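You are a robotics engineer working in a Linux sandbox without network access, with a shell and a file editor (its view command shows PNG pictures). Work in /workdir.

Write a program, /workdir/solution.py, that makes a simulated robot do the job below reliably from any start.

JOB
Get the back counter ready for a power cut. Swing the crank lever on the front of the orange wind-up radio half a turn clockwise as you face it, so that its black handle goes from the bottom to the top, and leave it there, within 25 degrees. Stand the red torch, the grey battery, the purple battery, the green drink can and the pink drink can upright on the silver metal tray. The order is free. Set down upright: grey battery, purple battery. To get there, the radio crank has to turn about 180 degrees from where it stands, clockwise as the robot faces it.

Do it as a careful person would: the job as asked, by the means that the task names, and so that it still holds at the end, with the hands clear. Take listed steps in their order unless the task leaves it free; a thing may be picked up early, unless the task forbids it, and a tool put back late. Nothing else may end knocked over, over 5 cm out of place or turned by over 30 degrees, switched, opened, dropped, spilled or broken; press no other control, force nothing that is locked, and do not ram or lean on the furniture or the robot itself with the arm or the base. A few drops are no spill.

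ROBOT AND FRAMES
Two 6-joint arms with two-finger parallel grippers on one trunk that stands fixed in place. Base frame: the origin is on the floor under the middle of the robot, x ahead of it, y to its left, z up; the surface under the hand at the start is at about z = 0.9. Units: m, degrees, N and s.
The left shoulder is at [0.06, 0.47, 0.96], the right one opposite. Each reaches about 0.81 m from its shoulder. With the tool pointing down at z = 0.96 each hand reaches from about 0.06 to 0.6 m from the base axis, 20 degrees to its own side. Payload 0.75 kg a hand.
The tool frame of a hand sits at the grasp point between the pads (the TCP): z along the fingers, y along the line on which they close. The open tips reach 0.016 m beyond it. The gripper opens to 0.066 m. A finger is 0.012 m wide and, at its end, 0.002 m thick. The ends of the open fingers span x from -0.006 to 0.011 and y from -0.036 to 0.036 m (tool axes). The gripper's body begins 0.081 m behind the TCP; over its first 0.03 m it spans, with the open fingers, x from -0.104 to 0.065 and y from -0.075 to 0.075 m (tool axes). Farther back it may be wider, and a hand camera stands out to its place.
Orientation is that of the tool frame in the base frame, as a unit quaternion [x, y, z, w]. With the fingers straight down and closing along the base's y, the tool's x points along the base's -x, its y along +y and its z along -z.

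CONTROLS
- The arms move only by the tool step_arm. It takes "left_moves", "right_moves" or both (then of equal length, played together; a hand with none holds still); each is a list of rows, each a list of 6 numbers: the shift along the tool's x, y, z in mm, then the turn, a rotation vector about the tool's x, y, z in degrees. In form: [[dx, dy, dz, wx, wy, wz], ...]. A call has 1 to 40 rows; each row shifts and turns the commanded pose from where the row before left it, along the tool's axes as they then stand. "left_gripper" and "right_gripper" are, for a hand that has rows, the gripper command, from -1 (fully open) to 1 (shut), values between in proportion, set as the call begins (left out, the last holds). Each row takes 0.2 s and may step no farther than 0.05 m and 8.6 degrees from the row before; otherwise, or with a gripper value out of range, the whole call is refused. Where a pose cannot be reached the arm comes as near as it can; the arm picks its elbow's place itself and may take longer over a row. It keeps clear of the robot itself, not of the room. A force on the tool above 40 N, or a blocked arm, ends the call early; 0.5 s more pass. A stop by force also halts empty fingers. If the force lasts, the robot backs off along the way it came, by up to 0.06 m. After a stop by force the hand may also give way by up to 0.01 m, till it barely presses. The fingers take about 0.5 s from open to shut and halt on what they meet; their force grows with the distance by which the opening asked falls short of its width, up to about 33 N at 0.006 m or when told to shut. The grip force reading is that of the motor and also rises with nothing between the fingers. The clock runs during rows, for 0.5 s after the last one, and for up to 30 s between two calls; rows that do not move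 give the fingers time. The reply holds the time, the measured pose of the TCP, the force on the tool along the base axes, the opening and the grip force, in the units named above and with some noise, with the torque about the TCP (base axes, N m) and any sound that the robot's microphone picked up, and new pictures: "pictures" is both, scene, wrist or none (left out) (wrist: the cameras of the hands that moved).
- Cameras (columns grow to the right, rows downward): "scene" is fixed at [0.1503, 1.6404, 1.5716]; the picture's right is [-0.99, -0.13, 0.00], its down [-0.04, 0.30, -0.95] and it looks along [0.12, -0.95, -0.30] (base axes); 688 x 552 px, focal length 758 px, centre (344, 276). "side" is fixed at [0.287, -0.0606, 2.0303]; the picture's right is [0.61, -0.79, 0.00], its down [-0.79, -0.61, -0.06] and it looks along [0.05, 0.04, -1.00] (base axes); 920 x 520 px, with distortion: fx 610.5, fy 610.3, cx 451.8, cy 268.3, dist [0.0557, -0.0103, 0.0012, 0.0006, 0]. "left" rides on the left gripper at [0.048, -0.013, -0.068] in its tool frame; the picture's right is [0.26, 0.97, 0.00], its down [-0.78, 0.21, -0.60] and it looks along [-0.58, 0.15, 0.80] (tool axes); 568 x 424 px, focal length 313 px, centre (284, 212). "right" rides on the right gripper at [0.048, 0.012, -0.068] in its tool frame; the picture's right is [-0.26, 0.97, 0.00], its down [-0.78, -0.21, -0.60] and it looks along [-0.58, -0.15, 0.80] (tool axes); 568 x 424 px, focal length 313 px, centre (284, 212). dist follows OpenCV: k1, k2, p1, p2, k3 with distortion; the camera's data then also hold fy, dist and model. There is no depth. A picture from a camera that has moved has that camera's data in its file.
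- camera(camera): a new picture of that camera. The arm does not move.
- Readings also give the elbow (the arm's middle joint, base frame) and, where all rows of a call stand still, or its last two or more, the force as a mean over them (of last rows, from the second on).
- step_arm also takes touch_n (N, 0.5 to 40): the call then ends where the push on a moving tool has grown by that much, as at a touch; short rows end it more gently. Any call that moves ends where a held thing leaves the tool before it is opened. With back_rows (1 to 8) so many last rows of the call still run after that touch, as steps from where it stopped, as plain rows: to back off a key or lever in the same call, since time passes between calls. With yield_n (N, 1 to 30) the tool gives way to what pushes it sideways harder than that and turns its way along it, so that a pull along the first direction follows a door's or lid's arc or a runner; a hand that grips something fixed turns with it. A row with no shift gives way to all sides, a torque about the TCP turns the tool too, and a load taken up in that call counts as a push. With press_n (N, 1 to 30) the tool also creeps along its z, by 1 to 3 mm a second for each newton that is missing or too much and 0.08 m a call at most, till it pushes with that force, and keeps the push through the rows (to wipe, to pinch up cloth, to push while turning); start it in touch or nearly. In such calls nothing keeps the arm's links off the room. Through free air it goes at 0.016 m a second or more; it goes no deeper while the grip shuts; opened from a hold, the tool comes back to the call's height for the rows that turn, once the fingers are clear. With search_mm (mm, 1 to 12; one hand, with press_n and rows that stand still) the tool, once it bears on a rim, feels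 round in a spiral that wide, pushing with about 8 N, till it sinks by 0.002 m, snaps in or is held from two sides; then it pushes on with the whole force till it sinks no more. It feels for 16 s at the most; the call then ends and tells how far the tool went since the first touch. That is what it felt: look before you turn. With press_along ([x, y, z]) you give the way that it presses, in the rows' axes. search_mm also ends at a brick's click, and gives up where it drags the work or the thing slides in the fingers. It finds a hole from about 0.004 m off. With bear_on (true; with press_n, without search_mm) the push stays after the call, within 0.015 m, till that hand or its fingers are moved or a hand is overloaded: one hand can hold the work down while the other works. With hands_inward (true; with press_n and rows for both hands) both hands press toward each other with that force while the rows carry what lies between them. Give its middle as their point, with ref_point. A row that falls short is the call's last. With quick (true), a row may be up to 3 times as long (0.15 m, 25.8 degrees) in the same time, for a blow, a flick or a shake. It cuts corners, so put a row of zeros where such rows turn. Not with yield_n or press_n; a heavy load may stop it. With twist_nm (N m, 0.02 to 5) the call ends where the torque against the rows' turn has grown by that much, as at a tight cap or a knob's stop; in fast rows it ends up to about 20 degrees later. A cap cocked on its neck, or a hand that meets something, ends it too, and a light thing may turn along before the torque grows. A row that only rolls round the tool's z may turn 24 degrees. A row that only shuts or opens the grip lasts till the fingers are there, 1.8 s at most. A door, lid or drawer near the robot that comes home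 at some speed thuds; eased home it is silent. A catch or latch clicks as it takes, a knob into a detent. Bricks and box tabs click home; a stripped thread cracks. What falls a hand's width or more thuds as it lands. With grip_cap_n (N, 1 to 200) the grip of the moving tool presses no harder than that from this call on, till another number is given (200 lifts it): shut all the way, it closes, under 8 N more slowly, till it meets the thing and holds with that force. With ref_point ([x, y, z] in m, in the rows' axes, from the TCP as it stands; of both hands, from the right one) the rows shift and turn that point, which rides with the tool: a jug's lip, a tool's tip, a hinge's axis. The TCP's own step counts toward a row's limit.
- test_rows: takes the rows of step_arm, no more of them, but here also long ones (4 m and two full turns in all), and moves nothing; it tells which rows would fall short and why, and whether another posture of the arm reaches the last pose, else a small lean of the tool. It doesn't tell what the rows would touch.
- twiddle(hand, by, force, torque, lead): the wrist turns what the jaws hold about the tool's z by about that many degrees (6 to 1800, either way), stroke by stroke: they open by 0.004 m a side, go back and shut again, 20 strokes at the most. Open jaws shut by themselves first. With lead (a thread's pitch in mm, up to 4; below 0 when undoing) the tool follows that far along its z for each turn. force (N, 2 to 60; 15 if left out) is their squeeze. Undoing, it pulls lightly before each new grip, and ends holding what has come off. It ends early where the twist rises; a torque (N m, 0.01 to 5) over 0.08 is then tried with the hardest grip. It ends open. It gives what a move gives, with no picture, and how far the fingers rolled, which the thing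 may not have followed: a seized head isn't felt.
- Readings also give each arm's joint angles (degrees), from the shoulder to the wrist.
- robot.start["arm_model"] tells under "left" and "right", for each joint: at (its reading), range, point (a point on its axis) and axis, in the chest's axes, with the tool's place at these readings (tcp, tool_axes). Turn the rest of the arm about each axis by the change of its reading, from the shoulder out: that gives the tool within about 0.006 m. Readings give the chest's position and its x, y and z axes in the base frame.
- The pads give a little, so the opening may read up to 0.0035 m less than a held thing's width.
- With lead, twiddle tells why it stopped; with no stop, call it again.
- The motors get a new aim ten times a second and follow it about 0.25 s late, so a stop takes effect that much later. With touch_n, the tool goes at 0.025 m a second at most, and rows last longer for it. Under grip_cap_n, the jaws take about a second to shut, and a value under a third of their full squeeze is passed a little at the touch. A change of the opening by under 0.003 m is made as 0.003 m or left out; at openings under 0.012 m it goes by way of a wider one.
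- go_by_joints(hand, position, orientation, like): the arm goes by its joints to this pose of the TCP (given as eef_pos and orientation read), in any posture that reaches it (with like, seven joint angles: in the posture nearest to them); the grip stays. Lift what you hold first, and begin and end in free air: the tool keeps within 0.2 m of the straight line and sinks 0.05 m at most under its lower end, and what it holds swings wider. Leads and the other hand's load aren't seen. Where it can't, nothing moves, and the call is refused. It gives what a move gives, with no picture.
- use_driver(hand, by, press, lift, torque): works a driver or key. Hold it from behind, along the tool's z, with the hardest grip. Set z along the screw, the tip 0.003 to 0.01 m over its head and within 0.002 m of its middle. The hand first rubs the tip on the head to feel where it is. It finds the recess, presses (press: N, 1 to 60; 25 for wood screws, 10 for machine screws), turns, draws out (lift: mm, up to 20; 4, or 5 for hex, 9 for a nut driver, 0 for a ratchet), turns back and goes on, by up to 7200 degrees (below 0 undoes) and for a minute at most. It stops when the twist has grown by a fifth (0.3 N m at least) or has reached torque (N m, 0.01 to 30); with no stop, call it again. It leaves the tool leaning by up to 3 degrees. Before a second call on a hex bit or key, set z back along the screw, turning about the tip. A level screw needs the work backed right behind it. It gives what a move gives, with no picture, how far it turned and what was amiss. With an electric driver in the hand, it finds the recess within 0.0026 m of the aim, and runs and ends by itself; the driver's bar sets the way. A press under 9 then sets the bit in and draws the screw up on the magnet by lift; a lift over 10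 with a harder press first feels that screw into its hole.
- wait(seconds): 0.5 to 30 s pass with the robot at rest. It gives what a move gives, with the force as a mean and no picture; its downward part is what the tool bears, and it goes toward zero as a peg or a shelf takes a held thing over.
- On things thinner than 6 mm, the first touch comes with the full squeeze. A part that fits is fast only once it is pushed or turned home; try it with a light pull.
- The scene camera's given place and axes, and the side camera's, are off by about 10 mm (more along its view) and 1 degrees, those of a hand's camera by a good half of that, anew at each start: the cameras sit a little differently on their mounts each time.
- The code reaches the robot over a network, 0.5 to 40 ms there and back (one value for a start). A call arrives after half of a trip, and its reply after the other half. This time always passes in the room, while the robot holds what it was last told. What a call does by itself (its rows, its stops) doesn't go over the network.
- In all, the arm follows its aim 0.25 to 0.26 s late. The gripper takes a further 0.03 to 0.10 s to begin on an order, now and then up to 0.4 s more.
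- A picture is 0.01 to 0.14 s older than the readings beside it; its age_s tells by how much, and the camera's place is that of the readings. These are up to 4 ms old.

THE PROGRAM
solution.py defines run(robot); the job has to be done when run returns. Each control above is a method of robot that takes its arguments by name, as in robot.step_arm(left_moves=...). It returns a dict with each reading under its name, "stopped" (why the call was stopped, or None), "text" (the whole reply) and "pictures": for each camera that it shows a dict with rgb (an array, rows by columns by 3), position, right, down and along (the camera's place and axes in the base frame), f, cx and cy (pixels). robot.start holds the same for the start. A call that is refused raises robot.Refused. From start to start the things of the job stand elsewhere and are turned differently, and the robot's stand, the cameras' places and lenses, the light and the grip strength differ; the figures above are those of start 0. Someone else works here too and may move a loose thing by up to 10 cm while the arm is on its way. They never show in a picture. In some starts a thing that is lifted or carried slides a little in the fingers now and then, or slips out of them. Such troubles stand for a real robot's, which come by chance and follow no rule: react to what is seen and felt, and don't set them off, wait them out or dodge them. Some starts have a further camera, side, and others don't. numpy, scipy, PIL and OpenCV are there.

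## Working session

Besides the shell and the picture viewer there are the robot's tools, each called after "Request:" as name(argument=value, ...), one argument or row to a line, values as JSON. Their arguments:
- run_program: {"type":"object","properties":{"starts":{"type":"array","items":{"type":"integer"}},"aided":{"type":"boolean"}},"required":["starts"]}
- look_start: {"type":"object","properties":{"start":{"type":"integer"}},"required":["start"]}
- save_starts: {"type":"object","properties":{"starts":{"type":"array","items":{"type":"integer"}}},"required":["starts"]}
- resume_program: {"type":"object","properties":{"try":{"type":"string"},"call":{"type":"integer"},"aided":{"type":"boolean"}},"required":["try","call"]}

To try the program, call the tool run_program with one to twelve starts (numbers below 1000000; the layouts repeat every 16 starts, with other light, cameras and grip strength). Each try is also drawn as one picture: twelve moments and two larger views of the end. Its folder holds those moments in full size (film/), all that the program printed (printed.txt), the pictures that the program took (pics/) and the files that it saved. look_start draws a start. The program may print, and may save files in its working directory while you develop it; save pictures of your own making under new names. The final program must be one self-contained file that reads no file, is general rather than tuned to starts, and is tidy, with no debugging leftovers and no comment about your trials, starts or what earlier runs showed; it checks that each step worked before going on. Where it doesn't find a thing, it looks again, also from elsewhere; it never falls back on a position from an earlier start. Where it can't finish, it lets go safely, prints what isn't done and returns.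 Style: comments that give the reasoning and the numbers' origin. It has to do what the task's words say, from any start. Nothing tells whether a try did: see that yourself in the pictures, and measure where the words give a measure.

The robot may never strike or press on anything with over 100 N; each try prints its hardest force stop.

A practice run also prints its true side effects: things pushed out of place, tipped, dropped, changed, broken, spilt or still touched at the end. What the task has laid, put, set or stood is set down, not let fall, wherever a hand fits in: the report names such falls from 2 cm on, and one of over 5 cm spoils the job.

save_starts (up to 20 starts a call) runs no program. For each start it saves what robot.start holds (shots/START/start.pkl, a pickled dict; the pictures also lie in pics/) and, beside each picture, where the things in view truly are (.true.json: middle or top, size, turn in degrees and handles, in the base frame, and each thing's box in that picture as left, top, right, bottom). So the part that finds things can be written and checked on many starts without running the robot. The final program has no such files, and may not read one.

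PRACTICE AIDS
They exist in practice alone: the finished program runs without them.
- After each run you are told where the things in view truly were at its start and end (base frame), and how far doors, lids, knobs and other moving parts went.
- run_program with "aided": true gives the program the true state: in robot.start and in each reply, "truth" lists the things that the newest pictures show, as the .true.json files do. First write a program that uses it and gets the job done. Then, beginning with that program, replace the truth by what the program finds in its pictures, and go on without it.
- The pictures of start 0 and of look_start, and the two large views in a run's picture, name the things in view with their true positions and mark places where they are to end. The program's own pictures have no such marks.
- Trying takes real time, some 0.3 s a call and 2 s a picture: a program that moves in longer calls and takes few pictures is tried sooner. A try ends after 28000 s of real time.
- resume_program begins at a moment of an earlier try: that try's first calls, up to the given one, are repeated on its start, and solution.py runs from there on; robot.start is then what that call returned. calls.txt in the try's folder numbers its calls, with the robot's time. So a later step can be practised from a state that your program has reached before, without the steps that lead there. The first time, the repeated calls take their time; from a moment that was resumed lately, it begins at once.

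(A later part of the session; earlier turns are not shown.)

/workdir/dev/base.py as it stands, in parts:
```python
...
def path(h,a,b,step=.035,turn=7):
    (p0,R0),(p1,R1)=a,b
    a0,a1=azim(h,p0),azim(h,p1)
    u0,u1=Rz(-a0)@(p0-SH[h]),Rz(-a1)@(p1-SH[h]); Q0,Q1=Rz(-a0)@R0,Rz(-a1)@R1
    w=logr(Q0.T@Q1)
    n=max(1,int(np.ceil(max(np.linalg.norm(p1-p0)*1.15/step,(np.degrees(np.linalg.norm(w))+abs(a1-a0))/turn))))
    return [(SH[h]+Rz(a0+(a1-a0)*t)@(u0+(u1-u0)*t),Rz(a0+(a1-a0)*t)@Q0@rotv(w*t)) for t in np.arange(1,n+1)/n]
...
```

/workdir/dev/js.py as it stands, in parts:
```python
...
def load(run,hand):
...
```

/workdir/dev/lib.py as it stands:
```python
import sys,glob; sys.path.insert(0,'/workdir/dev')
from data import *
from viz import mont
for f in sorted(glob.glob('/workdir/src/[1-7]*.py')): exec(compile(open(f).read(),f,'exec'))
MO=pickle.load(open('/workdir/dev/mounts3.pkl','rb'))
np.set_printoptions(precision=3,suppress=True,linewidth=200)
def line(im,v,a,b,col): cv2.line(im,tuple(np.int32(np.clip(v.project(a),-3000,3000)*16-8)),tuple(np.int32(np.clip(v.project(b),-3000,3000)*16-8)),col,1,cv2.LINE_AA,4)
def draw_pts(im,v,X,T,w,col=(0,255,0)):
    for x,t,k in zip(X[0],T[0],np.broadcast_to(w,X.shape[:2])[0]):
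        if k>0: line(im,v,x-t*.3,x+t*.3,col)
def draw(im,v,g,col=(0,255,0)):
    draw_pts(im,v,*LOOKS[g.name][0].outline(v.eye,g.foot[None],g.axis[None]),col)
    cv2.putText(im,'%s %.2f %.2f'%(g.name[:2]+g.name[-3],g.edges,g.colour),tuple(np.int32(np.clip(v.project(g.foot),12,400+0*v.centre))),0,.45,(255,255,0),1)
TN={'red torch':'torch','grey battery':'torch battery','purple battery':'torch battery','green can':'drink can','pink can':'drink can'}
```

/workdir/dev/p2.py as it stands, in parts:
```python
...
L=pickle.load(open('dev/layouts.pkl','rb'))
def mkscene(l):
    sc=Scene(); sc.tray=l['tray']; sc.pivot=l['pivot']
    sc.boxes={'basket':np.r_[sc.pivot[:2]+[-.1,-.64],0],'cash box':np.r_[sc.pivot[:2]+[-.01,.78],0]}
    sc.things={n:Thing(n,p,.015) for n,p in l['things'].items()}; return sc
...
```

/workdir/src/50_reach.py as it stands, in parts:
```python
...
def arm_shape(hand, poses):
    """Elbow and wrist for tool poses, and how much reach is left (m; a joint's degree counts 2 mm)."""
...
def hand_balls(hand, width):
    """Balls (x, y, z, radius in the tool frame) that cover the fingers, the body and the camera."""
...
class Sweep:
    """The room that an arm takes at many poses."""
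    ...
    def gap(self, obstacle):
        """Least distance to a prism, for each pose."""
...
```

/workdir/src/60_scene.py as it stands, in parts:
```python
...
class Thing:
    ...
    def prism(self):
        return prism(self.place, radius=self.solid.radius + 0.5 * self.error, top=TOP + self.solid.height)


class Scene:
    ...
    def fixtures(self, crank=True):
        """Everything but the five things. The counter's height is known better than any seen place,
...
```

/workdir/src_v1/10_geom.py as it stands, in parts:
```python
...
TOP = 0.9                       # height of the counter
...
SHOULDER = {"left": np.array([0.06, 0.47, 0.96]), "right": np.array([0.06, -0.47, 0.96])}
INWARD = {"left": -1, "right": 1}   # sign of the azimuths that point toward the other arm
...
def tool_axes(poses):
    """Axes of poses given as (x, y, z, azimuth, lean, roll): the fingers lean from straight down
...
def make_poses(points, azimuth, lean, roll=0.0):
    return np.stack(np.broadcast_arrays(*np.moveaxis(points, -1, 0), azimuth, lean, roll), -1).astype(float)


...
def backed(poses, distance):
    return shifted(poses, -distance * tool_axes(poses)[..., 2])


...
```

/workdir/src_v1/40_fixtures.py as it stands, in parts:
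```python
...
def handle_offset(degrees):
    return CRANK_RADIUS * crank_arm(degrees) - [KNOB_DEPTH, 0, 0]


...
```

```bash
cd /workdir; export OMP_NUM_THREADS=1 OPENBLAS_NUM_THREADS=1; cat > dev/js2.py <<'E'
import sys; sys.path.insert(0,'dev')
from js import *
for run,hand in(('015_start13','left'),('015_start11','right')):
    print(run)
    for d in load(run,hand)[8:50]:
        print(d['k'],'S' if d['stopped'] else ' ','q4 %.1f'%np.degrees(d['q'][2]),'dq',np.degrees(d['dq']),'F',d['W'][:3].round(0),'T',d['W'][3:],'w%.0f'%(1000*d['width']))
E
python dev/js2.py
```

```text
015_start13
18   q4 81.2 dq [ 0.31  0.33 -0.41 -0.57 -0.07  0.48] F [-15.   8. -11.] T [-0.28 -0.31 -0.04] w66
19   q4 81.1 dq [ 0.17  0.38 -0.44 -0.24  0.09  0.44] F [-14.   9. -11.] T [-0.18 -0.1  -0.06] w44
20   q4 70.1 dq [ 0.42  0.08  0.17 -2.16 -0.47  2.19] F [-17.  14.   0.] T [0.23 0.31 0.29] w44
21   q4 70.1 dq [ 0.42  0.08  0.17 -2.16 -0.47  2.19] F [-17.  14.   1.] T [0.23 0.33 0.25] w44
22   q4 66.8 dq [ 0.09  0.32 -0.42 -1.01  0.24  0.81] F [-18.  15.  -2.] T [-0.29 -0.16 -0.2 ] w44
23   q4 61.0 dq [-0.18  0.16 -0.34 -0.04 -0.21 -0.13] F [-21.  14.  -0.] T [0.32 0.22 0.21] w44
24   q4 48.0 dq [-0.15  0.05 -0.03 -0.39 -0.08  0.1 ] F [-25.  20.  -1.] T [-0.19 -0.3  -0.19] w44
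25   q4 48.0 dq [-0.13  0.01  0.25 -0.67 -0.43  0.45] F [-15.  11.   2.] T [0.13 0.31 0.18] w44
26   q4 48.0 dq [-0.1  -0.2   0.56 -0.5  -0.71  0.6 ] F [-14.  11.   3.] T [0.19 0.3  0.03] w20
27   q4 48.3 dq [-0.63 -1.18  2.12 -1.76 -0.69 -0.8 ] F [ 24. -22.   5.] T [-0.07  0.55  0.71] w20
28   q4 48.8 dq [-1.04 -0.99  1.59 -1.17 -0.2  -1.08] F [ 22. -23.   5.] T [0.05 0.55 0.7 ] w20
29   q4 48.8 dq [-1.42 -1.07  1.69 -1.43 -0.24 -1.16] F [ 13. -19.   4.] T [-0.03  0.11  0.57] w20
30   q4 48.9 dq [-1.68 -1.05  1.53 -1.9   0.08 -0.4 ] F [ 17. -22.   4.] T [-0.17  0.08  0.49] w20
31   q4 49.1 dq [-2.16 -1.07  1.4  -1.04 -0.04 -0.9 ] F [ 10. -18.   3.] T [0.1  0.13 0.56] w20
32   q4 49.1 dq [-2.43 -1.23  1.51 -1.85  0.02 -0.66] F [  5. -16.   2.] T [-0.47 -0.09  0.38] w20
33   q4 49.4 dq [-2.79 -1.14  1.1  -1.42  0.24 -0.64] F [ 16. -26.   4.] T [0.11 0.23 0.62] w21
34   q4 49.5 dq [-3.   -1.43  1.27 -2.23  0.42 -0.3 ] F [ 14. -26.   1.] T [-0.25  0.09  0.46] w21
35   q4 49.5 dq [-3.38 -1.44  1.12 -2.22  0.34 -0.31] F [  5. -20.   2.] T [-0.48 -0.12  0.22] w21
36   q4 49.9 dq [-3.74 -1.66  1.19 -1.78  0.11 -0.38] F [ 12. -27.   3.] T [0.11 0.31 0.49] w21
37   q4 49.8 dq [-3.96 -1.78  1.01 -2.18 -0.02  0.02] F [  1. -21.  -1.] T [-0.39 -0.22  0.04] w21
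38   q4 50.2 dq [-4.14 -2.19  1.05 -2.67 -0.01 -0.15] F [ 11. -28.  -1.] T [-0.47 -0.12  0.17] w21
39   q4 50.3 dq [-4.37 -2.55  1.01 -2.8   0.16 -0.4 ] F [  4. -26.  -3.] T [-0.58 -0.09  0.12] w21
40   q4 50.3 dq [-4.65 -2.8   0.96 -3.25 -0.13  0.31] F [  5. -26.  -4.] T [-0.53 -0.14  0.1 ] w21
41   q4 50.1 dq [-0.   -0.03  0.35 -0.61 -0.49  0.74] F [-28.  19.  -0.] T [-0.08 -0.41 -0.15] w21
42   q4 49.7 dq [ 0.02 -0.13  0.73 -1.27 -0.82  0.97] F [-18.  14.   2.] T [-0.09  0.08  0.03] w44
43   q4 65.6 dq [ 0.25 -2.13  0.52 -0.88 -0.05  0.47] F [ 22. -17.  -2.] T [0.06 0.14 0.13] w44
44   q4 67.7 dq [-0.07 -2.31  1.06 -1.21 -0.35  0.99] F [ 19. -15.  -3.] T [-0.08 -0.22 -0.08] w44
45   q4 67.7 dq [-0.06 -2.32  1.07 -1.23 -0.34  1.02] F [ 19. -15.  -3.] T [-0.09 -0.19 -0.12] w44
46   q4 63.8 dq [-0.09 -0.19  0.04 -0.65 -0.46  0.51] F [-17.  14.  -5.] T [-0.35 -0.23 -0.18] w44
47   q4 58.8 dq [-0.08  0.08  0.01 -0.52 -0.66  0.27] F [-21.  14.  -0.] T [0.34 0.28 0.17] w44
48   q4 46.5 dq [-0.14 -0.06  0.18 -0.45 -0.25  0.15] F [-28.  19.  -3.] T [-0.18 -0.36 -0.13] w44
49   q4 46.5 dq [-0.09 -0.26  1.03 -0.87 -0.84  0.67] F [-3.  2.  4.] T [0.26 0.36 0.17] w44
50   q4 47.2 dq [-0.02 -0.56  1.5  -0.99 -0.99  0.75] F [ 9. -7.  5.] T [0.16 0.4  0.2 ] w44
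51   q4 47.6 dq [-0.06 -0.58  1.09 -0.59 -0.68  0.35] F [-22.  16.  -0.] T [-0.3  -0.33 -0.18] w20
52   q4 48.3 dq [-4.15 -3.03  1.05 -2.78 -0.69 -0.33] F [ 12. -29.  -0.] T [-0.51 -0.18  0.11] w19
53   q4 49.1 dq [-4.1  -3.39  0.69 -2.43 -0.57 -0.68] F [ 16. -33.  -3.] T [0.06 0.29 0.57] w19
54   q4 49.2 dq [-3.79 -4.1   0.54 -2.87 -0.57 -0.56] F [ 15. -30.  -7.] T [-0.44 -0.15  0.21] w20
55   q4 49.3 dq [-3.53 -4.63 -0.04 -2.78 -0.53 -0.27] F [ -4. -14. -15.] T [-0.46 -0.28  0.15] w20
56   q4 49.2 dq [-3.15 -5.42  0.04 -3.3  -0.87 -0.64] F [  6. -21. -16.] T [-0.61 -0.29  0.12] w20
57   q4 49.0 dq [-2.75 -5.86 -0.22 -3.35 -1.03 -0.97] F [ -7. -11. -20.] T [-0.53 -0.27  0.56] w20
58   q4 48.9 dq [-2.16 -5.85 -1.26 -3.18 -0.67 -2.23] F [ -4. -11. -22.] T [-0.66 -0.29  0.8 ] w20
59   q4 48.0 dq [-1.53 -6.05 -0.92 -3.48 -1.21 -1.49] F [-16.  -2. -22.] T [-0.64 -0.36  0.59] w20
015_start11
17   q4 82.4 dq [ 0.26  1.24 -1.76 -0.71  1.05  0.51] F [-13.  -7.  -6.] T [-0.18  0.4   0.01] w66
18   q4 82.4 dq [ 0.26  1.24 -1.76 -0.71  1.05  0.51] F [-13.  -7.  -7.] T [-0.19  0.41  0.02] w66
19   q4 82.4 dq [ 0.33  1.23 -1.74 -0.73  1.53  0.5 ] F [-8. -3. -2.] T [-0.28  0.35 -0.01] w44
20   q4 66.0 dq [ 0.45  0.48 -0.26 -0.52  0.43  0.49] F [-15. -14.   0.] T [-0.08  0.19 -0.15] w44
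21   q4 66.0 dq [ 0.44  0.47 -0.24 -0.52  0.41  0.49] F [-15. -15.   1.] T [-0.14  0.21 -0.15] w44
22   q4 59.5 dq [ 0.06  0.42 -0.02 -0.61  0.42  0.26] F [-18. -15.  -1.] T [ 0.12 -0.15  0.1 ] w44
23   q4 53.0 dq [ 0.01  0.25  0.19 -0.46  0.05  0.09] F [-21. -16.  -0.] T [-0.03 -0.03  0.01] w44
24   q4 39.0 dq [ 0.   -0.05  0.48 -0.73  0.25  0.3 ] F [-24. -20.   0.] T [ 0.23 -0.31  0.17] w44
25   q4 38.4 dq [ 0.02 -0.3   0.94 -0.72 -0.07  0.3 ] F [-28. -22.   0.] T [ 0.1  -0.42 -0.05] w23
26 S q4 36.9 dq [ 0.41  0.15 -0.6   1.48 -0.05  0.48] F [24. 21.  5.] T [-0.11  0.49 -0.68] w22
27 S q4 35.8 dq [ 0.27  0.65 -0.97  0.81 -0.71  1.44] F [-1. -2. -0.] T [ 0.32 -0.2   0.  ] w21
28 S q4 35.4 dq [ 0.32  0.73 -1.08  0.48 -0.77  0.87] F [-2. -2.  0.] T [ 0.16 -0.27 -0.04] w21
29 S q4 34.8 dq [ 0.27  0.47 -0.6   0.24 -0.95 -0.09] F [13. 12.  5.] T [ 0.07 -0.02 -0.16] w21
30 S q4 34.3 dq [ 0.3   0.52 -0.56 -0.07 -1.13  0.27] F [1. 2. 2.] T [ 0.17 -0.25 -0.03] w21
31   q4 34.3 dq [ 0.24  0.51 -0.73  0.35 -0.79 -0.47] F [-15. -13.   2.] T [-0.41  0.41 -0.44] w20
32 S q4 34.1 dq [ 0.61  0.51 -0.97  0.24 -0.78  0.15] F [-1. -1.  2.] T [ 0.12 -0.25 -0.07] w20
33   q4 34.0 dq [ 0.33  0.66 -1.03  0.02 -0.66  0.2 ] F [-15. -11.   2.] T [-0.44  0.35 -0.44] w20
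34 S q4 33.9 dq [ 0.59  0.53 -1.12  0.79 -0.84 -0.49] F [-2. -1.  0.] T [ 0.21 -0.26 -0.01] w20
35   q4 33.8 dq [ 0.41  0.83 -1.36 -0.18 -0.52  0.58] F [-28. -22.  -0.] T [-0.49  0.34 -0.47] w20
36 S q4 33.5 dq [ 0.76  0.41 -0.86 -0.13 -0.94  0.3 ] F [5. 4. 3.] T [ 0.12  0.02 -0.14] w20
37 S q4 33.4 dq [ 0.35  0.6  -0.91  0.49 -1.06 -0.31] F [-3. -2. -1.] T [ 0.11 -0.29 -0.06] w20
38   q4 33.4 dq [ 0.36  0.61 -0.81 -0.27 -1.03  0.2 ] F [-31. -24.  -1.] T [-0.43  0.25 -0.53] w20
39 S q4 33.3 dq [-0.02 -0.1   0.14  0.13 -0.04 -0.46] F [-2. -0.  2.] T [ 0.13 -0.23 -0.13] w20
40   q4 33.3 dq [ 0.02  0.02 -0.04 -0.1   0.04  0.19] F [-1. -1. -0.] T [-0.08  0.11 -0.03] w44
41   q4 58.3 dq [ 0.1  -1.65  0.29  0.24  0.02  0.05] F [15. 11. -4.] T [ 0.12 -0.22  0.1 ] w44
42   q4 66.1 dq [ 0.23 -1.22 -0.45  0.39  0.45 -0.06] F [20. 16. -2.] T [-0.22  0.37 -0.25] w44
43   q4 66.1 dq [ 0.23 -1.22 -0.45  0.39  0.45 -0.06] F [20. 16. -2.] T [-0.22  0.31 -0.24] w44
44   q4 60.3 dq [-0.21  1.2  -0.98  0.75  0.69 -0.12] F [-18. -14.  -2.] T [ 0.18 -0.35  0.19] w44
45   q4 53.4 dq [-0.3   1.18 -0.81  0.6   0.44 -0.3 ] F [-22. -16.  -2.] T [ 0.22 -0.33  0.14] w44
46   q4 53.3 dq [-0.18  1.19 -0.52  0.32  0.19 -0.03] F [-3. -1.  4.] T [-0.22  0.37 -0.13] w44
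47   q4 38.9 dq [-0.08  1.42 -1.29  0.16  0.68  0.15] F [-26. -19.  -1.] T [ 0.21 -0.38  0.12] w44
48   q4 38.3 dq [-0.01  1.21 -0.82 -0.49  0.4   0.82] F [-17. -11.   1.] T [-0.2  -0.14 -0.28] w22
49   q4 36.7 dq [ 0.48  0.53 -1.   -0.27 -0.41  1.18] F [-31. -25.  -5.] T [ 0.01 -0.47 -0.14] w21
50   q4 36.7 dq [ 0.8   0.66 -1.62  0.02 -0.23  0.7 ] F [-23. -21.  -3.] T [-0.35  0.35 -0.29] w21
51 S q4 36.5 dq [ 1.07  0.48 -1.78  0.91 -0.23 -0.38] F [1. 1. 1.] T [ 0.02 -0.15 -0.12] w21
52 S q4 35.8 dq [ 0.81  0.26 -0.85 -0.03 -0.87 -0.03] F [11.  9.  4.] T [-0.05  0.05 -0.2 ] w21
53 S q4 35.7 dq [ 0.53  0.71 -1.28 -0.19 -0.57  0.33] F [-3. -1.  1.] T [ 0.04 -0.23 -0.15] w21
54 S q4 35.4 dq [ 0.4   0.53 -0.82 -0.31 -0.67  0.11] F [-0. -0.  2.] T [ 0.13 -0.18 -0.18] w21
55 S q4 35.0 dq [ 0.37  0.56 -0.88 -0.1  -0.74 -0.11] F [1. 1. 3.] T [ 0.09 -0.13 -0.19] w20
56 S q4 34.6 dq [ 0.31  0.55 -0.89  0.23 -0.79 -0.42] F [1. 1. 3.] T [ 0.16 -0.17 -0.16] w20
57 S q4 34.1 dq [ 0.29  0.5  -0.73  0.17 -0.88 -0.59] F [2. 1. 3.] T [ 0.16 -0.12 -0.15] w20
58   q4 34.1 dq [ 0.23  0.54 -0.77  0.81 -1.16 -0.06] F [-25. -19.  -1.] T [-0.39  0.34 -0.33] w20
```

```bash
cd /workdir; export OMP_NUM_THREADS=1 OPENBLAS_NUM_THREADS=1; cat > dev/p4.py <<'E'
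from p2 import *
for s,hand in((11,'right'),(13,'left')):
  sc=mkscene(L[s]); print(s,sc.pivot,sc.tray)
  for ang in(0,15,30,45,60):
    az,lean,roll=np.mgrid[-10:61:2,40:90:1,-180:180:5].reshape(3,-1)
    h=sc.pivot+handle_offset(ang)
    for back in(0,.005):
      P=backed(make_poses(h,INWARD[hand]*az,lean,roll),back); _,w,sp=arm_shape(hand,P); ln=np.linalg.norm(w-SHOULDER[hand],axis=-1); A=tool_axes(P)
      S=Sweep(hand,P,hand_balls(hand,.028)); F=sc.fixtures(False)
      rim=S.gap(prism(sc.pivot-[.31,0,0],(.2,.3),top=TOP+.018)); ctr=S.gap(prism(sc.pivot,(2,2),top=TOP+.004))
      slant=abs(A[:,0,1]); out=[]
      for sl in(.15,.3,.45):
        ok=(slant<sl)&(rim>0.0)&(ctr>.006)&(sp>0); k=np.where(ok,ln,9).argmin()
        pad=np.degrees(np.arctan2(A[k,2,1],A[k,1,1]))
        out.append('%.3f az%3d l%2d r%4d skew%4d'%(ln[k],*P[k,3:],(pad-ang+90)%180-90))
      print(' ',ang,back,' | '.join(out))
E
cd dev; python p4.py
```

```text
Traceback (most recent call last):
  File "/workdir/dev/p4.py", line 1, in <module>
    from p2 import *
  File "/workdir/dev/p2.py", line 3, in <module>
    L=pickle.load(open('dev/layouts.pkl','rb'))
                  ~~~~^^^^^^^^^^^^^^^^^^^^^^^^
FileNotFoundError: [Errno 2] No such file or directory: 'dev/layouts.pkl'
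```

```bash
cd /workdir; export OMP_NUM_THREADS=1 OPENBLAS_NUM_THREADS=1; python dev/p4.py; python - <<'E'
import pickle,numpy as np
L=pickle.load(open('/workdir/dev/layouts.pkl','rb'))
for s,l in sorted(L.items()): print(s,l['pivot'][:2],np.round(l['tray'],2),'R %.3f'%min(np.hypot(l['pivot'][0]-.066-.06,l['pivot'][1]+.47),np.hypot(l['pivot'][0]-.066-.06,l['pivot'][1]-.47)))
E
```

```text
11 [ 0.735 -0.06   0.985] [ 0.481 -0.014  0.14 ]
  0 0 0.562 az 26 l63 r  35 skew  31 | 0.560 az 34 l63 r  30 skew  27 | 0.560 az 34 l63 r  30 skew  27
  0 0.005 0.556 az 26 l64 r  35 skew  31 | 0.554 az 34 l64 r  35 skew  32 | 0.554 az 34 l64 r  30 skew  28
  15 0 0.568 az 26 l64 r  35 skew  16 | 0.565 az 34 l64 r  35 skew  17 | 0.565 az 34 l64 r  30 skew  13
  15 0.005 0.562 az 26 l65 r  35 skew  16 | 0.559 az 34 l65 r  35 skew  17 | 0.559 az 34 l65 r  30 skew  13
  30 0 0.572 az 30 l65 r  40 skew   6 | 0.568 az 32 l67 r  30 skew  -1 | 0.567 az 36 l67 r  30 skew   0
  30 0.005 0.567 az 34 l65 r  45 skew  10 | 0.563 az 30 l68 r  30 skew  -1 | 0.561 az 36 l68 r  30 skew   0
  45 0 0.574 az 30 l68 r  45 skew  -3 | 0.568 az 30 l72 r  30 skew -15 | 0.567 az 40 l72 r  30 skew -13
  45 0.005 0.568 az 30 l69 r  45 skew  -3 | 0.563 az 28 l73 r  30 skew -15 | 0.561 az 32 l73 r  30 skew -14
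  60 0 0.573 az 32 l72 r  50 skew -12 | 0.569 az 30 l76 r  35 skew -24 | 0.567 az 30 l78 r  25 skew -33
  60 0.005 0.568 az 34 l72 r-125 skew  -8 | 0.563 az 30 l77 r  35 skew -24 | 0.562 az 30 l78 r  25 skew -33
13 [0.735 0.09  0.985] [0.486 0.162 0.332]
  0 0 0.545 az-26 l63 r -35 skew -31 | 0.544 az-32 l63 r -35 skew -31 | 0.544 az-32 l63 r -35 skew -31
  0 0.005 0.539 az-26 l64 r -35 skew -31 | 0.538 az-32 l64 r -35 skew -31 | 0.538 az-32 l64 r -35 skew -31
  15 0 0.536 az-26 l64 r -35 skew -46 | 0.536 az-34 l64 r -35 skew -47 | 0.536 az-34 l64 r -35 skew -47
  15 0.005 0.530 az-26 l65 r -35 skew -46 | 0.530 az-36 l65 r -35 skew -47 | 0.530 az-36 l65 r -35 skew -47
  30 0 0.527 az-26 l66 r -35 skew -62 | 0.525 az-26 l67 r -30 skew -58 | 0.525 az-26 l67 r -30 skew -58
  30 0.005 0.521 az-24 l67 r -35 skew -62 | 0.519 az-26 l68 r -30 skew -58 | 0.519 az-34 l68 r -30 skew -59
  45 0 0.517 az-20 l71 r -30 skew -73 | 0.516 az-20 l72 r -30 skew -73 | 0.516 az-20 l72 r -30 skew -73
  45 0.005 0.512 az-18 l73 r -30 skew -73 | 0.511 az-20 l72 r -30 skew -73 | 0.511 az-40 l73 r -30 skew -77
  60 0 0.511 az-18 l74 r -40 skew  81 | 0.511 az-18 l74 r -40 skew  81 | 0.511 az-18 l74 r -40 skew  81
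  60 0.005 0.508 az-14 l77 r -35 skew  85 | 0.508 az-14 l77 r -35 skew  85 | 0.507 az-40 l74 r -45 skew  74
1 [ 0.735 -0.16 ] [ 0.46 -0.1   0.05] R 0.683
2 [ 0.735 -0.16 ] [ 0.41 -0.14 -1.52] R 0.683
3 [0.685 0.09 ] [0.46 0.03 0.26] R 0.676
5 [ 0.685 -0.11 ] [ 0.44 -0.11 -1.19] R 0.665
6 [0.685 0.09 ] [ 0.39  0.07 -1.34] R 0.676
7 [0.735 0.14 ] [0.55 0.1  1.59] R 0.693
8 [0.735 0.14 ] [ 0.48 -0.01 -0.09] R 0.693
9 [0.685 0.04 ] [ 0.45 -0.01  2.83] R 0.705
10 [0.685 0.09 ] [ 0.51 -0.01 -1.87] R 0.676
11 [ 0.735 -0.06 ] [ 0.48 -0.01  0.14] R 0.734
12 [0.685 0.14 ] [ 0.49  0.16 -3.11] R 0.649
13 [0.735 0.09 ] [0.49 0.16 0.33] R 0.718
14 [0.685 0.14 ] [0.44 0.1  2.6 ] R 0.649
15 [ 0.735 -0.16 ] [ 0.48 -0.06 -0.21] R 0.683
16 [0.685 0.09 ] [0.48 0.04 1.43] R 0.676
20 [0.685 0.14 ] [0.48 0.14 1.78] R 0.649
```

```bash
cd /workdir; export OMP_NUM_THREADS=1 OPENBLAS_NUM_THREADS=1; cat > dev/js3.py <<'E'
import sys; sys.path.insert(0,'dev')
from js import *
for run,hand in(('011_start4','left'),('011_start4','right'),('015_start13','left'),('015_start2','right')):
    D=load(run,hand); print(run,hand); n=0
    for a,d in zip(D,D[1:]):
        if d['stopped'] or a['stopped']: continue
        mv=np.degrees(d['q']-a['q'])
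        if abs(mv[1:3]).min()<1.0 or d['width']<.04: continue
        J=d['J']; F=d['W'][:3]; z=d['R'][:,2]
        tw=-(J.T@np.r_[F,np.cross(-.2*z,F)]); tt=-(J.T@np.r_[F,0,0,0]); T=-(J.T@np.r_[0,0,0,d['W'][3:]])
        n+=1
        if n<14: print(d['k'],'mv',mv.round(0),'dq',np.degrees(d['dq'][:3]).round(1),'wrist',tw[:3].round(1),'tcp',tt[:3].round(1),'T',T.round(2))
E
python dev/js3.py
```

```text
011_start4 left
3 mv [ 13. -20.   3.  -0.   7. -37.] dq [-0.5 -0.5 -0.4] wrist [ 0.1 -2.5 -2.4] tcp [ 0.1 -2.5 -2.4] T [ 0.09  0.4   0.4   0.09  0.4  -0.08]
11 mv [ 41.  35. -21.  -1. -11.   1.] dq [0.2 0.  0.4] wrist [ 0.2  1.1 -1.9] tcp [ 0.3 -3.1 -6.2] T [ 0.06  0.39  0.39  0.11  0.39 -0.05]
13 mv [  1. -37.  21.  -0.  11.  -0.] dq [-0.2  1.  -0.8] wrist [ 0.1  0.3 -2.3] tcp [ 0.2 -1.4 -4. ] T [-0.07  0.45  0.45 -0.11  0.45  0.05]
17 mv [-13.  26.  11.   0. -54.   0.] dq [-0.2  0.3  0. ] wrist [-0.3  1.7 -2. ] tcp [-0.4 -1.6 -5.3] T [ 0.05  0.17  0.17  0.04  0.17 -0.03]
20 mv [ 13.  22.   9. -59. -38.  73.] dq [ 0.2  0.4 -0.4] wrist [ 0.2  2.6 -1.4] tcp [ 1.5  1.  -3. ] T [ 0.19 -0.13 -0.13 -0.07 -0.22 -0.05]
22 mv [-2.  3. -2. -1. -2.  7.] dq [-0.   0.2 -0.4] wrist [-0.1  2.  -1.7] tcp [ 1.   0.4 -3.4] T [ 0.02 -0.07 -0.07  0.1  -0.09  0.1 ]
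23 mv [-1.  3. -3.  1. -1. -1.] dq [ 0.   0.3 -0.3] wrist [-0.4  2.  -1.6] tcp [ 0.7  0.4 -3.3] T [ 0.3  -0.2  -0.2   0.05 -0.4   0.04]
24 mv [-1.  6. -6.  2. -1. -3.] dq [-0.   0.4 -0.6] wrist [-0.4  2.6 -1.3] tcp [ 0.7  1.1 -2.8] T [ 0.3  -0.19 -0.19  0.04 -0.39  0.02]
38 mv [ 3. -8.  9. -0.  3.  2.] dq [ 0.1 -2.   0.8] wrist [ 0.7 -4.   1. ] tcp [-0.5 -2.5  2.5] T [-0.29  0.2   0.2  -0.08  0.4  -0.07]
39 mv [ 2. -6.  6. -7.  1. 89.] dq [-0.2  0.4 -0.5] wrist [-0.9  2.6 -1.4] tcp [ 0.1  1.3 -2.8] T [ 0.36 -0.23 -0.23 -0.05 -0.43 -0.02]
41 mv [-2.  4. -3. -1. -2. 78.] dq [ 0.1  0.2 -0.4] wrist [-0.2  2.5 -0.7] tcp [ 0.8  1.7 -1.5] T [ 0.36 -0.17 -0.17  0.03 -0.43  0.02]
42 mv [-1.  3. -2. -0. -1.  0.] dq [ 0.2  0.5 -0.9] wrist [-0.8  2.6 -1.4] tcp [ 0.3  1.3 -2.8] T [ 0.44 -0.16 -0.16 -0.11 -0.46 -0.11]
44 mv [-2.  6. -6.  1. -1. -2.] dq [-0.   0.4 -0.7] wrist [-0.3  2.6 -1.4] tcp [ 0.9  1.2 -2.7] T [ 0.36 -0.18 -0.18 -0.04 -0.41 -0.03]
011_start4 right
7 mv [51. -8. -2. -1. -1.  1.] dq [-1.1 -0.9 -0.1] wrist [ 0.4 -1.6 -1.1] tcp [ 0.5 -1.3 -0.8] T [ 0.04 -0.29 -0.29  0.08 -0.29 -0.02]
14 mv [ -1.  56. -53.   0.   1.  -1.] dq [ -0.1   7.8 -16. ] wrist [0.1 1.6 0.6] tcp [ 0.1 -1.4 -2.4] T [-0.07  0.3   0.3  -0.08  0.3   0.06]
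16 mv [  1. -58.  56.   0.  -3.   0.] dq [-0.6  2.1 -2.9] wrist [-0.   0.1 -2.9] tcp [-0.  -1.8 -4.8] T [-0.14  0.31  0.31 -0.14  0.31  0.12]
97 mv [-29.  17.  18.   0. -43.   0.] dq [-0.1  0.9 -2.1] wrist [-0.8  1.6 -2.5] tcp [-1.  -1.8 -5.9] T [ 0.07  0.28  0.28  0.1   0.28 -0.03]
100 mv [ 15.  13.  19. -50. -36.  77.] dq [ 0.1  0.1 -0.3] wrist [0.5 1.2 1.2] tcp [0.5 1.8 1.8] T [-0.14  0.2   0.2  -0.13  0.29 -0.11]
102 mv [-4.  6. -6.  3. -2. -6.] dq [-0.1  0.3 -1.2] wrist [-0.1  2.3 -1.9] tcp [ 1.2  0.2 -4. ] T [ 0.15 -0.18 -0.18  0.1  -0.28  0.07]
105 mv [-0.  4.  3. -8. -5. 10.] dq [ 0.1  0.2 -0.3] wrist [-0.5  2.1  2. ] tcp [-1.   3.1  3.1] T [ 0.28 -0.17 -0.17 -0.13 -0.3  -0.11]
015_start13 left
3 mv [ -3. -28.  13.   8.   9. -50.] dq [-0.7 -0.1 -0.4] wrist [-0.3 -2.3 -1. ] tcp [-0.3 -1.5 -0.1] T [ 0.09  0.37  0.37  0.12  0.37 -0.07]
11 mv [ 38.  30. -13.  -1. -14.   1.] dq [ 0.5  0.7 -0.4] wrist [ 0.2  1.  -2.6] tcp [ 0.2 -3.3 -7. ] T [-0.1   0.43  0.43 -0.13  0.43  0.09]
13 mv [ -1. -32.  14.   0.  13.  -1.] dq [ 1.2  1.3 -1. ] wrist [-0.3  0.3 -2.9] tcp [-0.4 -1.8 -5.1] T [ 0.06  0.4   0.4   0.09  0.4  -0.04]
17 mv [ -7.  26.  11.   0. -54.   1.] dq [ 0.3  0.3 -0.4] wrist [ 0.4  1.3 -2.7] tcp [ 0.4 -2.6 -6.7] T [-0.05  0.41  0.41 -0.12  0.41 -0.01]
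20 mv [  8.  33. -11. -35. -40.  44.] dq [0.4 0.1 0.2] wrist [ 0.4  3.  -1.7] tcp [ 1.6  0.4 -4.2] T [ 0.29 -0.39 -0.39 -0.07 -0.48 -0.07]
22 mv [-0.  1. -3.  2.  1. 17.] dq [ 0.1  0.3 -0.4] wrist [ 0.9  2.1 -2.2] tcp [ 2.3 -0.9 -5.2] T [-0.2   0.3   0.3  -0.09  0.38 -0.07]
23 mv [-0.  6. -6. -0.  0. -0.] dq [-0.2  0.2 -0.3] wrist [-0.6  2.7 -1.8] tcp [ 0.4 -0.3 -4.8] T [ 0.21 -0.37 -0.37  0.08 -0.43  0.07]
24 mv [ -1.   9. -13.   5.   3.  -6.] dq [-0.1  0.  -0. ] wrist [ 1.1  2.4 -1.8] tcp [ 2.8 -1.4 -5.6] T [-0.19  0.35  0.35  0.05  0.4   0.04]
43 mv [  2. -12.  16.  -8.  -0.   6.] dq [ 0.3 -2.1  0.5] wrist [-0.1 -4.4  1.5] tcp [-2.1 -1.4  4.5] T [ 0.13 -0.15 -0.15 -0.07 -0.19 -0.05]
44 mv [ -2.  -2.   2.  15.  -0. -12.] dq [-0.1 -2.3  1.1] wrist [-0.5 -4.7  1. ] tcp [-1.8 -1.9  3.7] T [-0.08  0.23  0.23  0.08  0.23  0.05]
47 mv [-1.  5. -5.  0. -1. -0.] dq [-0.1  0.1  0. ] wrist [-0.2  3.1 -1.5] tcp [ 0.9 -0.2 -4.8] T [ 0.17 -0.42 -0.42  0.09 -0.46  0.07]
48 mv [ -1.   9. -12.   3.   2.  -4.] dq [-0.1 -0.1  0.2] wrist [ 0.3  1.9 -2.2] tcp [ 1.8 -2.9 -7. ] T [-0.13  0.4   0.4   0.07  0.42  0.04]
62 mv [  4. -11.  15.  -5.   1.   1.] dq [ 0.2 -2.2  0.9] wrist [ 1.  -4.7  1.2] tcp [-2.1 -2.1  3.8] T [-0.35  0.17  0.17 -0.12  0.41 -0.05]
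015_start2 right
7 mv [  9. -18.   6.   6.   7. -38.] dq [-0.4 -0.2 -0.2] wrist [ 0.1 -2.8 -0.9] tcp [ 0.1 -1.6  0.4] T [ 0.1   0.48  0.48  0.11  0.48 -0.09]
14 mv [  0.  23.  -3.   0. -16.  -0.] dq [ 0.1  0.8 -0.9] wrist [-0.1  1.5 -2.2] tcp [-0.1 -1.9 -5.6] T [-0.02  0.48  0.48 -0.05  0.48  0.01]
16 mv [-18.   3.  13.   0. -37.   0.] dq [-0.   0.4  0.3] wrist [-0.2  2.1  2.2] tcp [-0.2  3.2  3.3] T [ 0.01 -0.51 -0.51  0.08 -0.51  0.03]
19 mv [  9.  28.  -8. -25. -32.  35.] dq [0.  0.1 0. ] wrist [ 0.6  3.  -1.3] tcp [ 1.7  0.3 -4. ] T [ 0.23 -0.43 -0.43 -0.11 -0.48 -0.09]
21 mv [ 0.  2. -5.  2.  2. -3.] dq [ 0.2  0.4 -0.6] wrist [ 0.6  1.7 -2.4] tcp [ 1.9 -2.  -6.1] T [-0.23  0.39  0.39  0.08  0.44  0.09]
22 mv [-1.  6. -4.  0. -1. -0.] dq [-0.1  0.1  0.1] wrist [-0.5  2.3 -0.6] tcp [ 0.1  0.4 -2.5] T [ 0.21 -0.43 -0.43  0.03 -0.48  0.  ]
23 mv [-1.  7. -8.  1.  0. -2.] dq [-0.1  0.2 -0.4] wrist [ 0.3  2.5 -1.9] tcp [ 1.6 -1.6 -6. ] T [-0.17  0.42  0.42  0.06  0.45  0.04]
37 mv [ -0. -12.  16.   2.  -2.   1.] dq [-0.2 -2.3  0.5] wrist [-0.4 -3.7  1.9] tcp [-0.3 -0.4  5.2] T [-0.08 -0.49 -0.49  0.06 -0.49  0.07]
38 mv [  7.  -5.  10. -50.  -2. -19.] dq [-0.3  0.3 -0.1] wrist [-0.3  2.7 -1.5] tcp [ 0.5  0.7 -3.5] T [ 0.35 -0.36 -0.36  0.08 -0.53  0.06]
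41 mv [   0.    1.   -2.   -6.   -0. -110.] dq [ 0.2  0.4 -0.6] wrist [ 0.6  2.3 -1.7] tcp [ 1.8  0.4 -3.6] T [-0.19  0.13  0.13  0.06  0.22  0.06]
42 mv [-1.  5. -5.  0. -1. -0.] dq [-0.1  0.4 -0.3] wrist [-0.   2.8 -1.4] tcp [ 1.1  1.  -3.2] T [ 0.31 -0.27 -0.27  0.08 -0.44  0.07]
43 mv [ -1.   8. -12.   7.   1.  -8.] dq [-0.1  0.1 -0.2] wrist [ 0.5  2.8 -1.6] tcp [ 2.   0.4 -4. ] T [-0.28  0.29  0.29  0.04  0.4   0.04]
59 mv [  3. -10.  15.  -6.   2.   8.] dq [ 0.2 -2.5  0.6] wrist [ 0.6 -4.7  1.2] tcp [-1.6 -3.8  2. ] T [-0.39  0.01  0.01 -0.15  0.46 -0.12]
```

```bash
cd /workdir; export OMP_NUM_THREADS=1 OPENBLAS_NUM_THREADS=1; cat > dev/js4.py <<'E'
import sys; sys.path.insert(0,'dev')
from js import *
for run,hand in(('015_start13','left'),('015_start2','right'),('012_start13','left'),('014_start13','left')):
    D=[]
    for d in load(run,hand):
        if d['stopped']: break
        if d['k']>19: D.append(d)
    if len(D)<12: print(run,len(D)); continue
    print(run,hand,len(D))
    dq=np.array([d['dq'] for d in D])
    tw=np.array([-(d['J'].T@np.r_[d['W'][:3],np.cross(-.2*d['R'][:,2],d['W'][:3])]) for d in D])
    for j,cols in((0,[0,3]),(1,[1,4]),(2,[2,4]),(1,[1,2,3,4]),(2,[1,2,3,4])):
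        A=np.c_[dq[:,cols],np.ones(len(D))]; c=np.linalg.lstsq(A,tw[:,j],rcond=None)[0]
        print('  j',j,cols,c.round(1),'res %.2f of %.2f'%(np.std(tw[:,j]-A@c),np.std(tw[:,j])))
    if run=='015_start13':
        for d,t in zip(D,tw): print(d['k'],np.degrees(d['q']).round(1),np.degrees(d['dq']).round(1),t[:3].round(1))
E
python dev/js4.py
```

```text
015_start13 left 73
  j 0 [0, 3] [123.8  30.1   0.4] res 0.60 of 3.87
  j 1 [1, 4] [144.2 -63.2   2.1] res 0.91 of 4.76
  j 2 [2, 4] [170.2  88.9  -1.7] res 1.00 of 2.53
  j 1 [1, 2, 3, 4] [156.6  21.1 -38.3 -66.4   1.3] res 0.76 of 4.76
  j 2 [1, 2, 3, 4] [ 11.5 166.   16.   57.8  -1.2] res 0.84 of 2.53
20 [ 36.5  34.9  70.1 -35.1  26.6  43.3] [ 0.4  0.1  0.2 -2.2 -0.5  2.2] [ 0.4  3.  -1.7]
21 [ 36.5  34.9  70.1 -35.1  26.6  43.3] [ 0.4  0.1  0.2 -2.2 -0.5  2.2] [ 0.6  3.6 -1.4]
22 [ 36.4  36.2  66.8 -32.9  27.5  60.7] [ 0.1  0.3 -0.4 -1.   0.2  0.8] [ 0.9  2.1 -2.2]
23 [ 36.   42.2  61.  -33.   27.5  60.6] [-0.2  0.2 -0.3 -0.  -0.2 -0.1] [-0.6  2.7 -1.8]
24 [ 34.9  51.1  48.  -27.7  30.2  54.3] [-0.1  0.  -0.  -0.4 -0.1  0.1] [ 1.1  2.4 -1.8]
25 [ 34.9  51.3  48.  -27.9  30.2  54.5] [-0.1  0.   0.3 -0.7 -0.4  0.5] [ 0.3  3.  -0.2]
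26 [ 34.8  51.4  48.  -27.9  30.1  54.3] [-0.1 -0.2  0.6 -0.5 -0.7  0.6] [0.6 3.2 0. ]
27 [ 34.8  51.4  48.3 -28.4  29.5  47.6] [-0.6 -1.2  2.1 -1.8 -0.7 -0.8] [-2.4 -0.3  3. ]
28 [ 34.8  51.3  48.8 -29.1  29.   47.8] [-1.  -1.   1.6 -1.2 -0.2 -1.1] [-3.5  0.2  3.2]
29 [ 34.8  51.3  48.8 -29.2  29.   47.7] [-1.4 -1.1  1.7 -1.4 -0.2 -1.2] [-4.4  0.7  2.5]
30 [ 34.7  51.2  48.9 -28.8  28.9  46.9] [-1.7 -1.   1.5 -1.9  0.1 -0.4] [-4.6 -0.2  2.5]
31 [ 34.7  51.1  49.1 -29.7  28.9  46.9] [-2.2 -1.1  1.4 -1.  -0.  -0.9] [-5.3  0.1  1.9]
32 [ 34.7  51.1  49.1 -29.9  29.   46.6] [-2.4 -1.2  1.5 -1.9  0.  -0.7] [-5.7  0.1  1.4]
33 [ 34.7  51.   49.4 -30.2  28.9  46. ] [-2.8 -1.1  1.1 -1.4  0.2 -0.6] [-6.8  0.1  2.8]
34 [ 34.7  50.9  49.5 -30.5  29.   45.4] [-3.  -1.4  1.3 -2.2  0.4 -0.3] [-7.7 -1.7  1.8]
35 [ 34.7  50.9  49.5 -30.9  29.1  44.9] [-3.4 -1.4  1.1 -2.2  0.3 -0.3] [-7.7 -0.3  1.4]
36 [ 34.7  50.8  49.9 -32.   29.2  44.6] [-3.7 -1.7  1.2 -1.8  0.1 -0.4] [-8.7 -0.6  2.2]
37 [ 34.7  50.7  49.8 -32.5  29.7  43.3] [-4.  -1.8  1.  -2.2 -0.   0. ] [-9.3 -1.6  0.4]
38 [ 34.7  50.5  50.2 -33.8  29.8  42.8] [-4.1 -2.2  1.1 -2.7 -0.  -0.1] [-9.4 -2.7  1.1]
39 [ 34.7  50.5  50.3 -34.6  30.1  41.7] [-4.4 -2.6  1.  -2.8  0.2 -0.4] [-10.7  -3.1   0.2]
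40 [ 34.7  50.4  50.3 -35.1  30.4  40.5] [-4.6 -2.8  1.  -3.2 -0.1  0.3] [-10.3  -4.3  -0.3]
41 [ 34.8  50.4  50.1 -34.4  30.9  39.8] [-0.  -0.   0.3 -0.6 -0.5  0.7] [-0.1  3.  -1.9]
42 [ 34.8  50.5  49.7 -33.9  31.2  39.7] [ 0.  -0.1  0.7 -1.3 -0.8  1. ] [ 0.8  3.  -0.7]
43 [ 37.1  38.5  65.6 -41.5  31.1  45.7] [ 0.3 -2.1  0.5 -0.9 -0.1  0.5] [-0.1 -4.4  1.5]
44 [ 35.5  36.3  67.7 -26.2  30.8  34.1] [-0.1 -2.3  1.1 -1.2 -0.3  1. ] [-0.5 -4.7  1. ]
45 [ 35.5  36.3  67.7 -26.2  30.8  34.1] [-0.1 -2.3  1.1 -1.2 -0.3  1. ] [-0.5 -4.7  0.9]
46 [ 35.1  36.4  63.8 -24.4  33.3  52.2] [-0.1 -0.2  0.  -0.7 -0.5  0.5] [ 0.8  0.9 -2.6]
47 [ 34.5  41.7  58.8 -24.2  32.8  51.8] [-0.1  0.1  0.  -0.5 -0.7  0.3] [-0.2  3.1 -1.5]
48 [ 33.7  50.6  46.5 -21.2  35.1  48.1] [-0.1 -0.1  0.2 -0.4 -0.2  0.2] [ 0.3  1.9 -2.2]
49 [ 33.5  50.7  46.5 -21.2  34.9  48. ] [-0.1 -0.3  1.  -0.9 -0.8  0.7] [-0.   2.4  0.9]
50 [ 33.5  50.7  47.2 -21.5  34.3  48.5] [-0.  -0.6  1.5 -1.  -1.   0.8] [-0.3  1.9  2.1]
51 [ 33.5  50.7  47.6 -21.9  33.9  48.9] [-0.1 -0.6  1.1 -0.6 -0.7  0.4] [ 0.8  2.5 -1.3]
52 [ 33.6  50.4  48.3 -24.8  33.9  45.4] [-4.1 -3.   1.  -2.8 -0.7 -0.3] [-9.9 -2.8  1.1]
53 [ 33.6  50.   49.1 -28.3  33.8  43.4] [-4.1 -3.4  0.7 -2.4 -0.6 -0.7] [-10.4  -4.6   0.7]
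54 [ 33.7  49.8  49.2 -32.   34.3  40.5] [-3.8 -4.1  0.5 -2.9 -0.6 -0.6] [-9.7 -7.  -0.8]
55 [ 34.1  49.7  49.3 -36.3  35.3  37. ] [-3.5 -4.6 -0.  -2.8 -0.5 -0.3] [-7.9 -9.1 -4.4]
56 [ 34.5  49.7  49.2 -40.9  36.4  35.1] [-3.1 -5.4  0.  -3.3 -0.9 -0.6] [ -8.2 -10.6  -3.9]
57 [ 34.9  49.7  49.  -44.9  37.8  32.9] [-2.8 -5.9 -0.2 -3.4 -1.  -1. ] [ -7.1 -11.6  -6.1]
58 [ 35.5  49.6  48.9 -49.3  39.6  31.3] [-2.2 -5.8 -1.3 -3.2 -0.7 -2.2] [ -6.4 -13.   -6.5]
59 [ 36.1  49.6  48.  -53.2  42.   27.3] [-1.5 -6.1 -0.9 -3.5 -1.2 -1.5] [ -6.  -10.9  -6.9]
60 [ 36.1  49.8  47.4 -52.3  42.9  27.3] [-0.1 -0.1  0.6 -0.8 -0.9 -0.2] [-0.5  3.9 -1.5]
61 [ 36.1  49.7  47.5 -52.6  42.8  27.8] [-0.1 -0.1  0.4 -0.5 -0.7 -0.6] [ 0.2  0.2 -0.1]
62 [ 39.7  38.8  62.5 -57.6  43.3  28.5] [ 0.2 -2.2  0.9 -1.3 -0.   0.9] [ 1.  -4.7  1.2]
63 [ 40.2  31.8  70.5 -54.6  41.7  70.7] [-0.1  0.6 -0.5 -0.6  0.1  0.5] [-0.8  2.7 -1.9]
64 [ 40.2  31.8  70.5 -54.6  41.7  70.7] [-0.1  0.6 -0.5 -0.6  0.1  0.5] [-0.7  2.1 -2.2]
65 [ 40.7  32.   75.4 -77.   38.5  41. ] [ 0.1  0.3  0.6 -0.6 -0.1  0.3] [-0.1  2.3  2.1]
66 [ 39.2  36.9  71.8 -77.3  36.8  40.9] [-0.1  0.4 -0.3 -0.9 -0.1  0.4] [-0.8  3.  -1.7]
67 [ 37.   43.8  61.9 -73.4  35.6  35. ] [-0.2  0.4 -0.5 -0.6 -0.1  0.4] [-0.8  3.  -1.7]
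68 [ 36.9  44.2  61.8 -73.4  35.4  35. ] [-0.1  0.2 -0.1 -1.3 -0.2  1.1] [ 0.4  4.1 -0.9]
69 [ 36.9  44.2  61.7 -73.4  35.5  35. ] [-0.   0.2 -0.1 -1.1 -0.2  0.9] [ 0.4  2.8 -2. ]
70 [ 37.1  44.2  61.7 -76.9  36.1  32.5] [-0.3 -6.2 -1.2 -2.5 -0.8  0.4] [ -1.6 -13.1  -7.5]
71 [ 37.2  44.2  61.2 -79.1  36.5  28.2] [ 0.1 -6.4 -0.7 -2.8 -1.   1.3] [ -1.2 -13.6  -6.6]
72 [ 37.5  44.2  61.1 -84.1  36.4  23.1] [ 0.8 -5.9 -0.8 -2.1 -0.6  0.8] [  0.8 -12.4  -6.1]
73 [ 38.2  44.2  60.5 -89.2  36.7  13. ] [ 1.5 -4.5 -0.7 -2.3  0.1  1. ] [ 4.2 -9.8 -5.6]
74 [ 38.2  44.2  60.2 -88.5  36.5  12. ] [ 0.1  0.1  0.1 -0.7  0.5  1. ] [-0.5  1.6 -1.6]
75 [ 38.2  44.2  59.9 -88.   36.7  11.9] [ 0.   0.   0.5 -1.2  0.1  1.2] [-0.5  2.2  0.2]
76 [ 42.4  35.1  73.5 -89.9  40.9  14.1] [ 0.2 -2.3  1.1 -1.1  0.6  1.3] [ 0.2 -4.7  1.4]
77 [ 41.4  31.9  61.5 -48.1  48.2  61.6] [-0.1  0.2  0.  -0.7 -0.2  0.7] [ 0.1  2.5 -2.2]
78 [ 41.4  31.9  61.5 -48.1  48.2  61.6] [-0.1  0.2  0.  -0.7 -0.2  0.7] [ 0.4  2.3 -2.3]
79 [ 42.6  31.8  74.5 -85.2  40.9 149. ] [ 0.1 -0.4  0.8 -1.   0.   0.6] [0.2 0.1 1.9]
80 [ 41.   36.   70.3 -85.2  39.2 148.5] [-0.2  0.3  0.1 -1.4 -0.   0.8] [-0.6  2.6 -1.9]
81 [ 38.3  42.8  60.2 -81.5  37.1 142.7] [-0.   0.   0.2 -1.2 -0.   0.8] [-0.8  2.9 -1.7]
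82 [ 38.2  42.9  60.1 -81.4  37.1 142.7] [ 0.  -0.1  0.3 -1.2 -0.   0.8] [-0.4  3.3 -1.9]
83 [ 38.5  42.9  59.4 -82.1  36.4 135.2] [ 2.1 -2.7 -0.1 -2.9 -0.6  2. ] [ 3.1 -3.9 -5.1]
84 [ 38.9  42.9  59.4 -86.1  34.3 126.6] [ 2.  -2.2  0.7 -2.5 -0.6  1.3] [ 2.6 -3.  -0.7]
85 [ 39.   42.9  59.7 -89.7  31.6 113.8] [ 2.  -1.1  0.7 -2.3 -0.5  0.5] [ 3.6 -0.7 -0.1]
86 [ 39.   43.   59.8 -91.4  29.4 101.5] [ 2.  -0.2  0.4 -1.8 -0.5 -0.1] [3.5 1.7 0. ]
87 [ 39.   43.1  59.6 -90.6  29.4 100.7] [-0.  -0.1  0.3 -1.  -0.1  1.1] [ 0.1  2.8 -0.8]
88 [ 39.   43.1  59.5 -89.6  29.4 100. ] [-0.  -0.1  0.4 -1.9 -0.1  1.8] [-0.5  2.8 -1.6]
89 [ 42.1  32.6  75.9 -97.5  32.2 108.1] [ 0.2 -2.4  1.  -0.9  0.4  0.4] [ 0.8 -4.3  1.5]
90 [ 39.9  31.6  60.2 -36.8  40.7  45.5] [ 0.  -0.5 -0.2 -0.8 -0.1  0.4] [ 0.   0.3 -2.5]
91 [ 39.9  31.6  60.  -36.7  40.8  45.4] [ 0.  -0.6  0.  -0.9 -0.2  0.6] [-0.4  0.  -2.7]
92 [ 34.1 -22.1  69.7   0.3 121.1  -0.4] [ 0.7 -0.4 -0.4 -0.2  0.2  0.4] [ 0.2 -2.1 -2.5]
015_start2 right 66
  j 0 [0, 3] [139.2  50.5  -0.1] res 0.62 of 4.00
  j 1 [1, 4] [119.  -62.5   1.8] res 0.94 of 2.91
  j 2 [2, 4] [161.6  56.8  -0.6] res 0.98 of 1.51
  j 1 [1, 2, 3, 4] [120.2  71.  -27.6 -55.5   1.8] res 0.84 of 2.91
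  j 2 [1, 2, 3, 4] [ -1.5 142.8  29.3  59.6  -0.5] res 0.95 of 1.51
012_start13 0
014_start13 0
```

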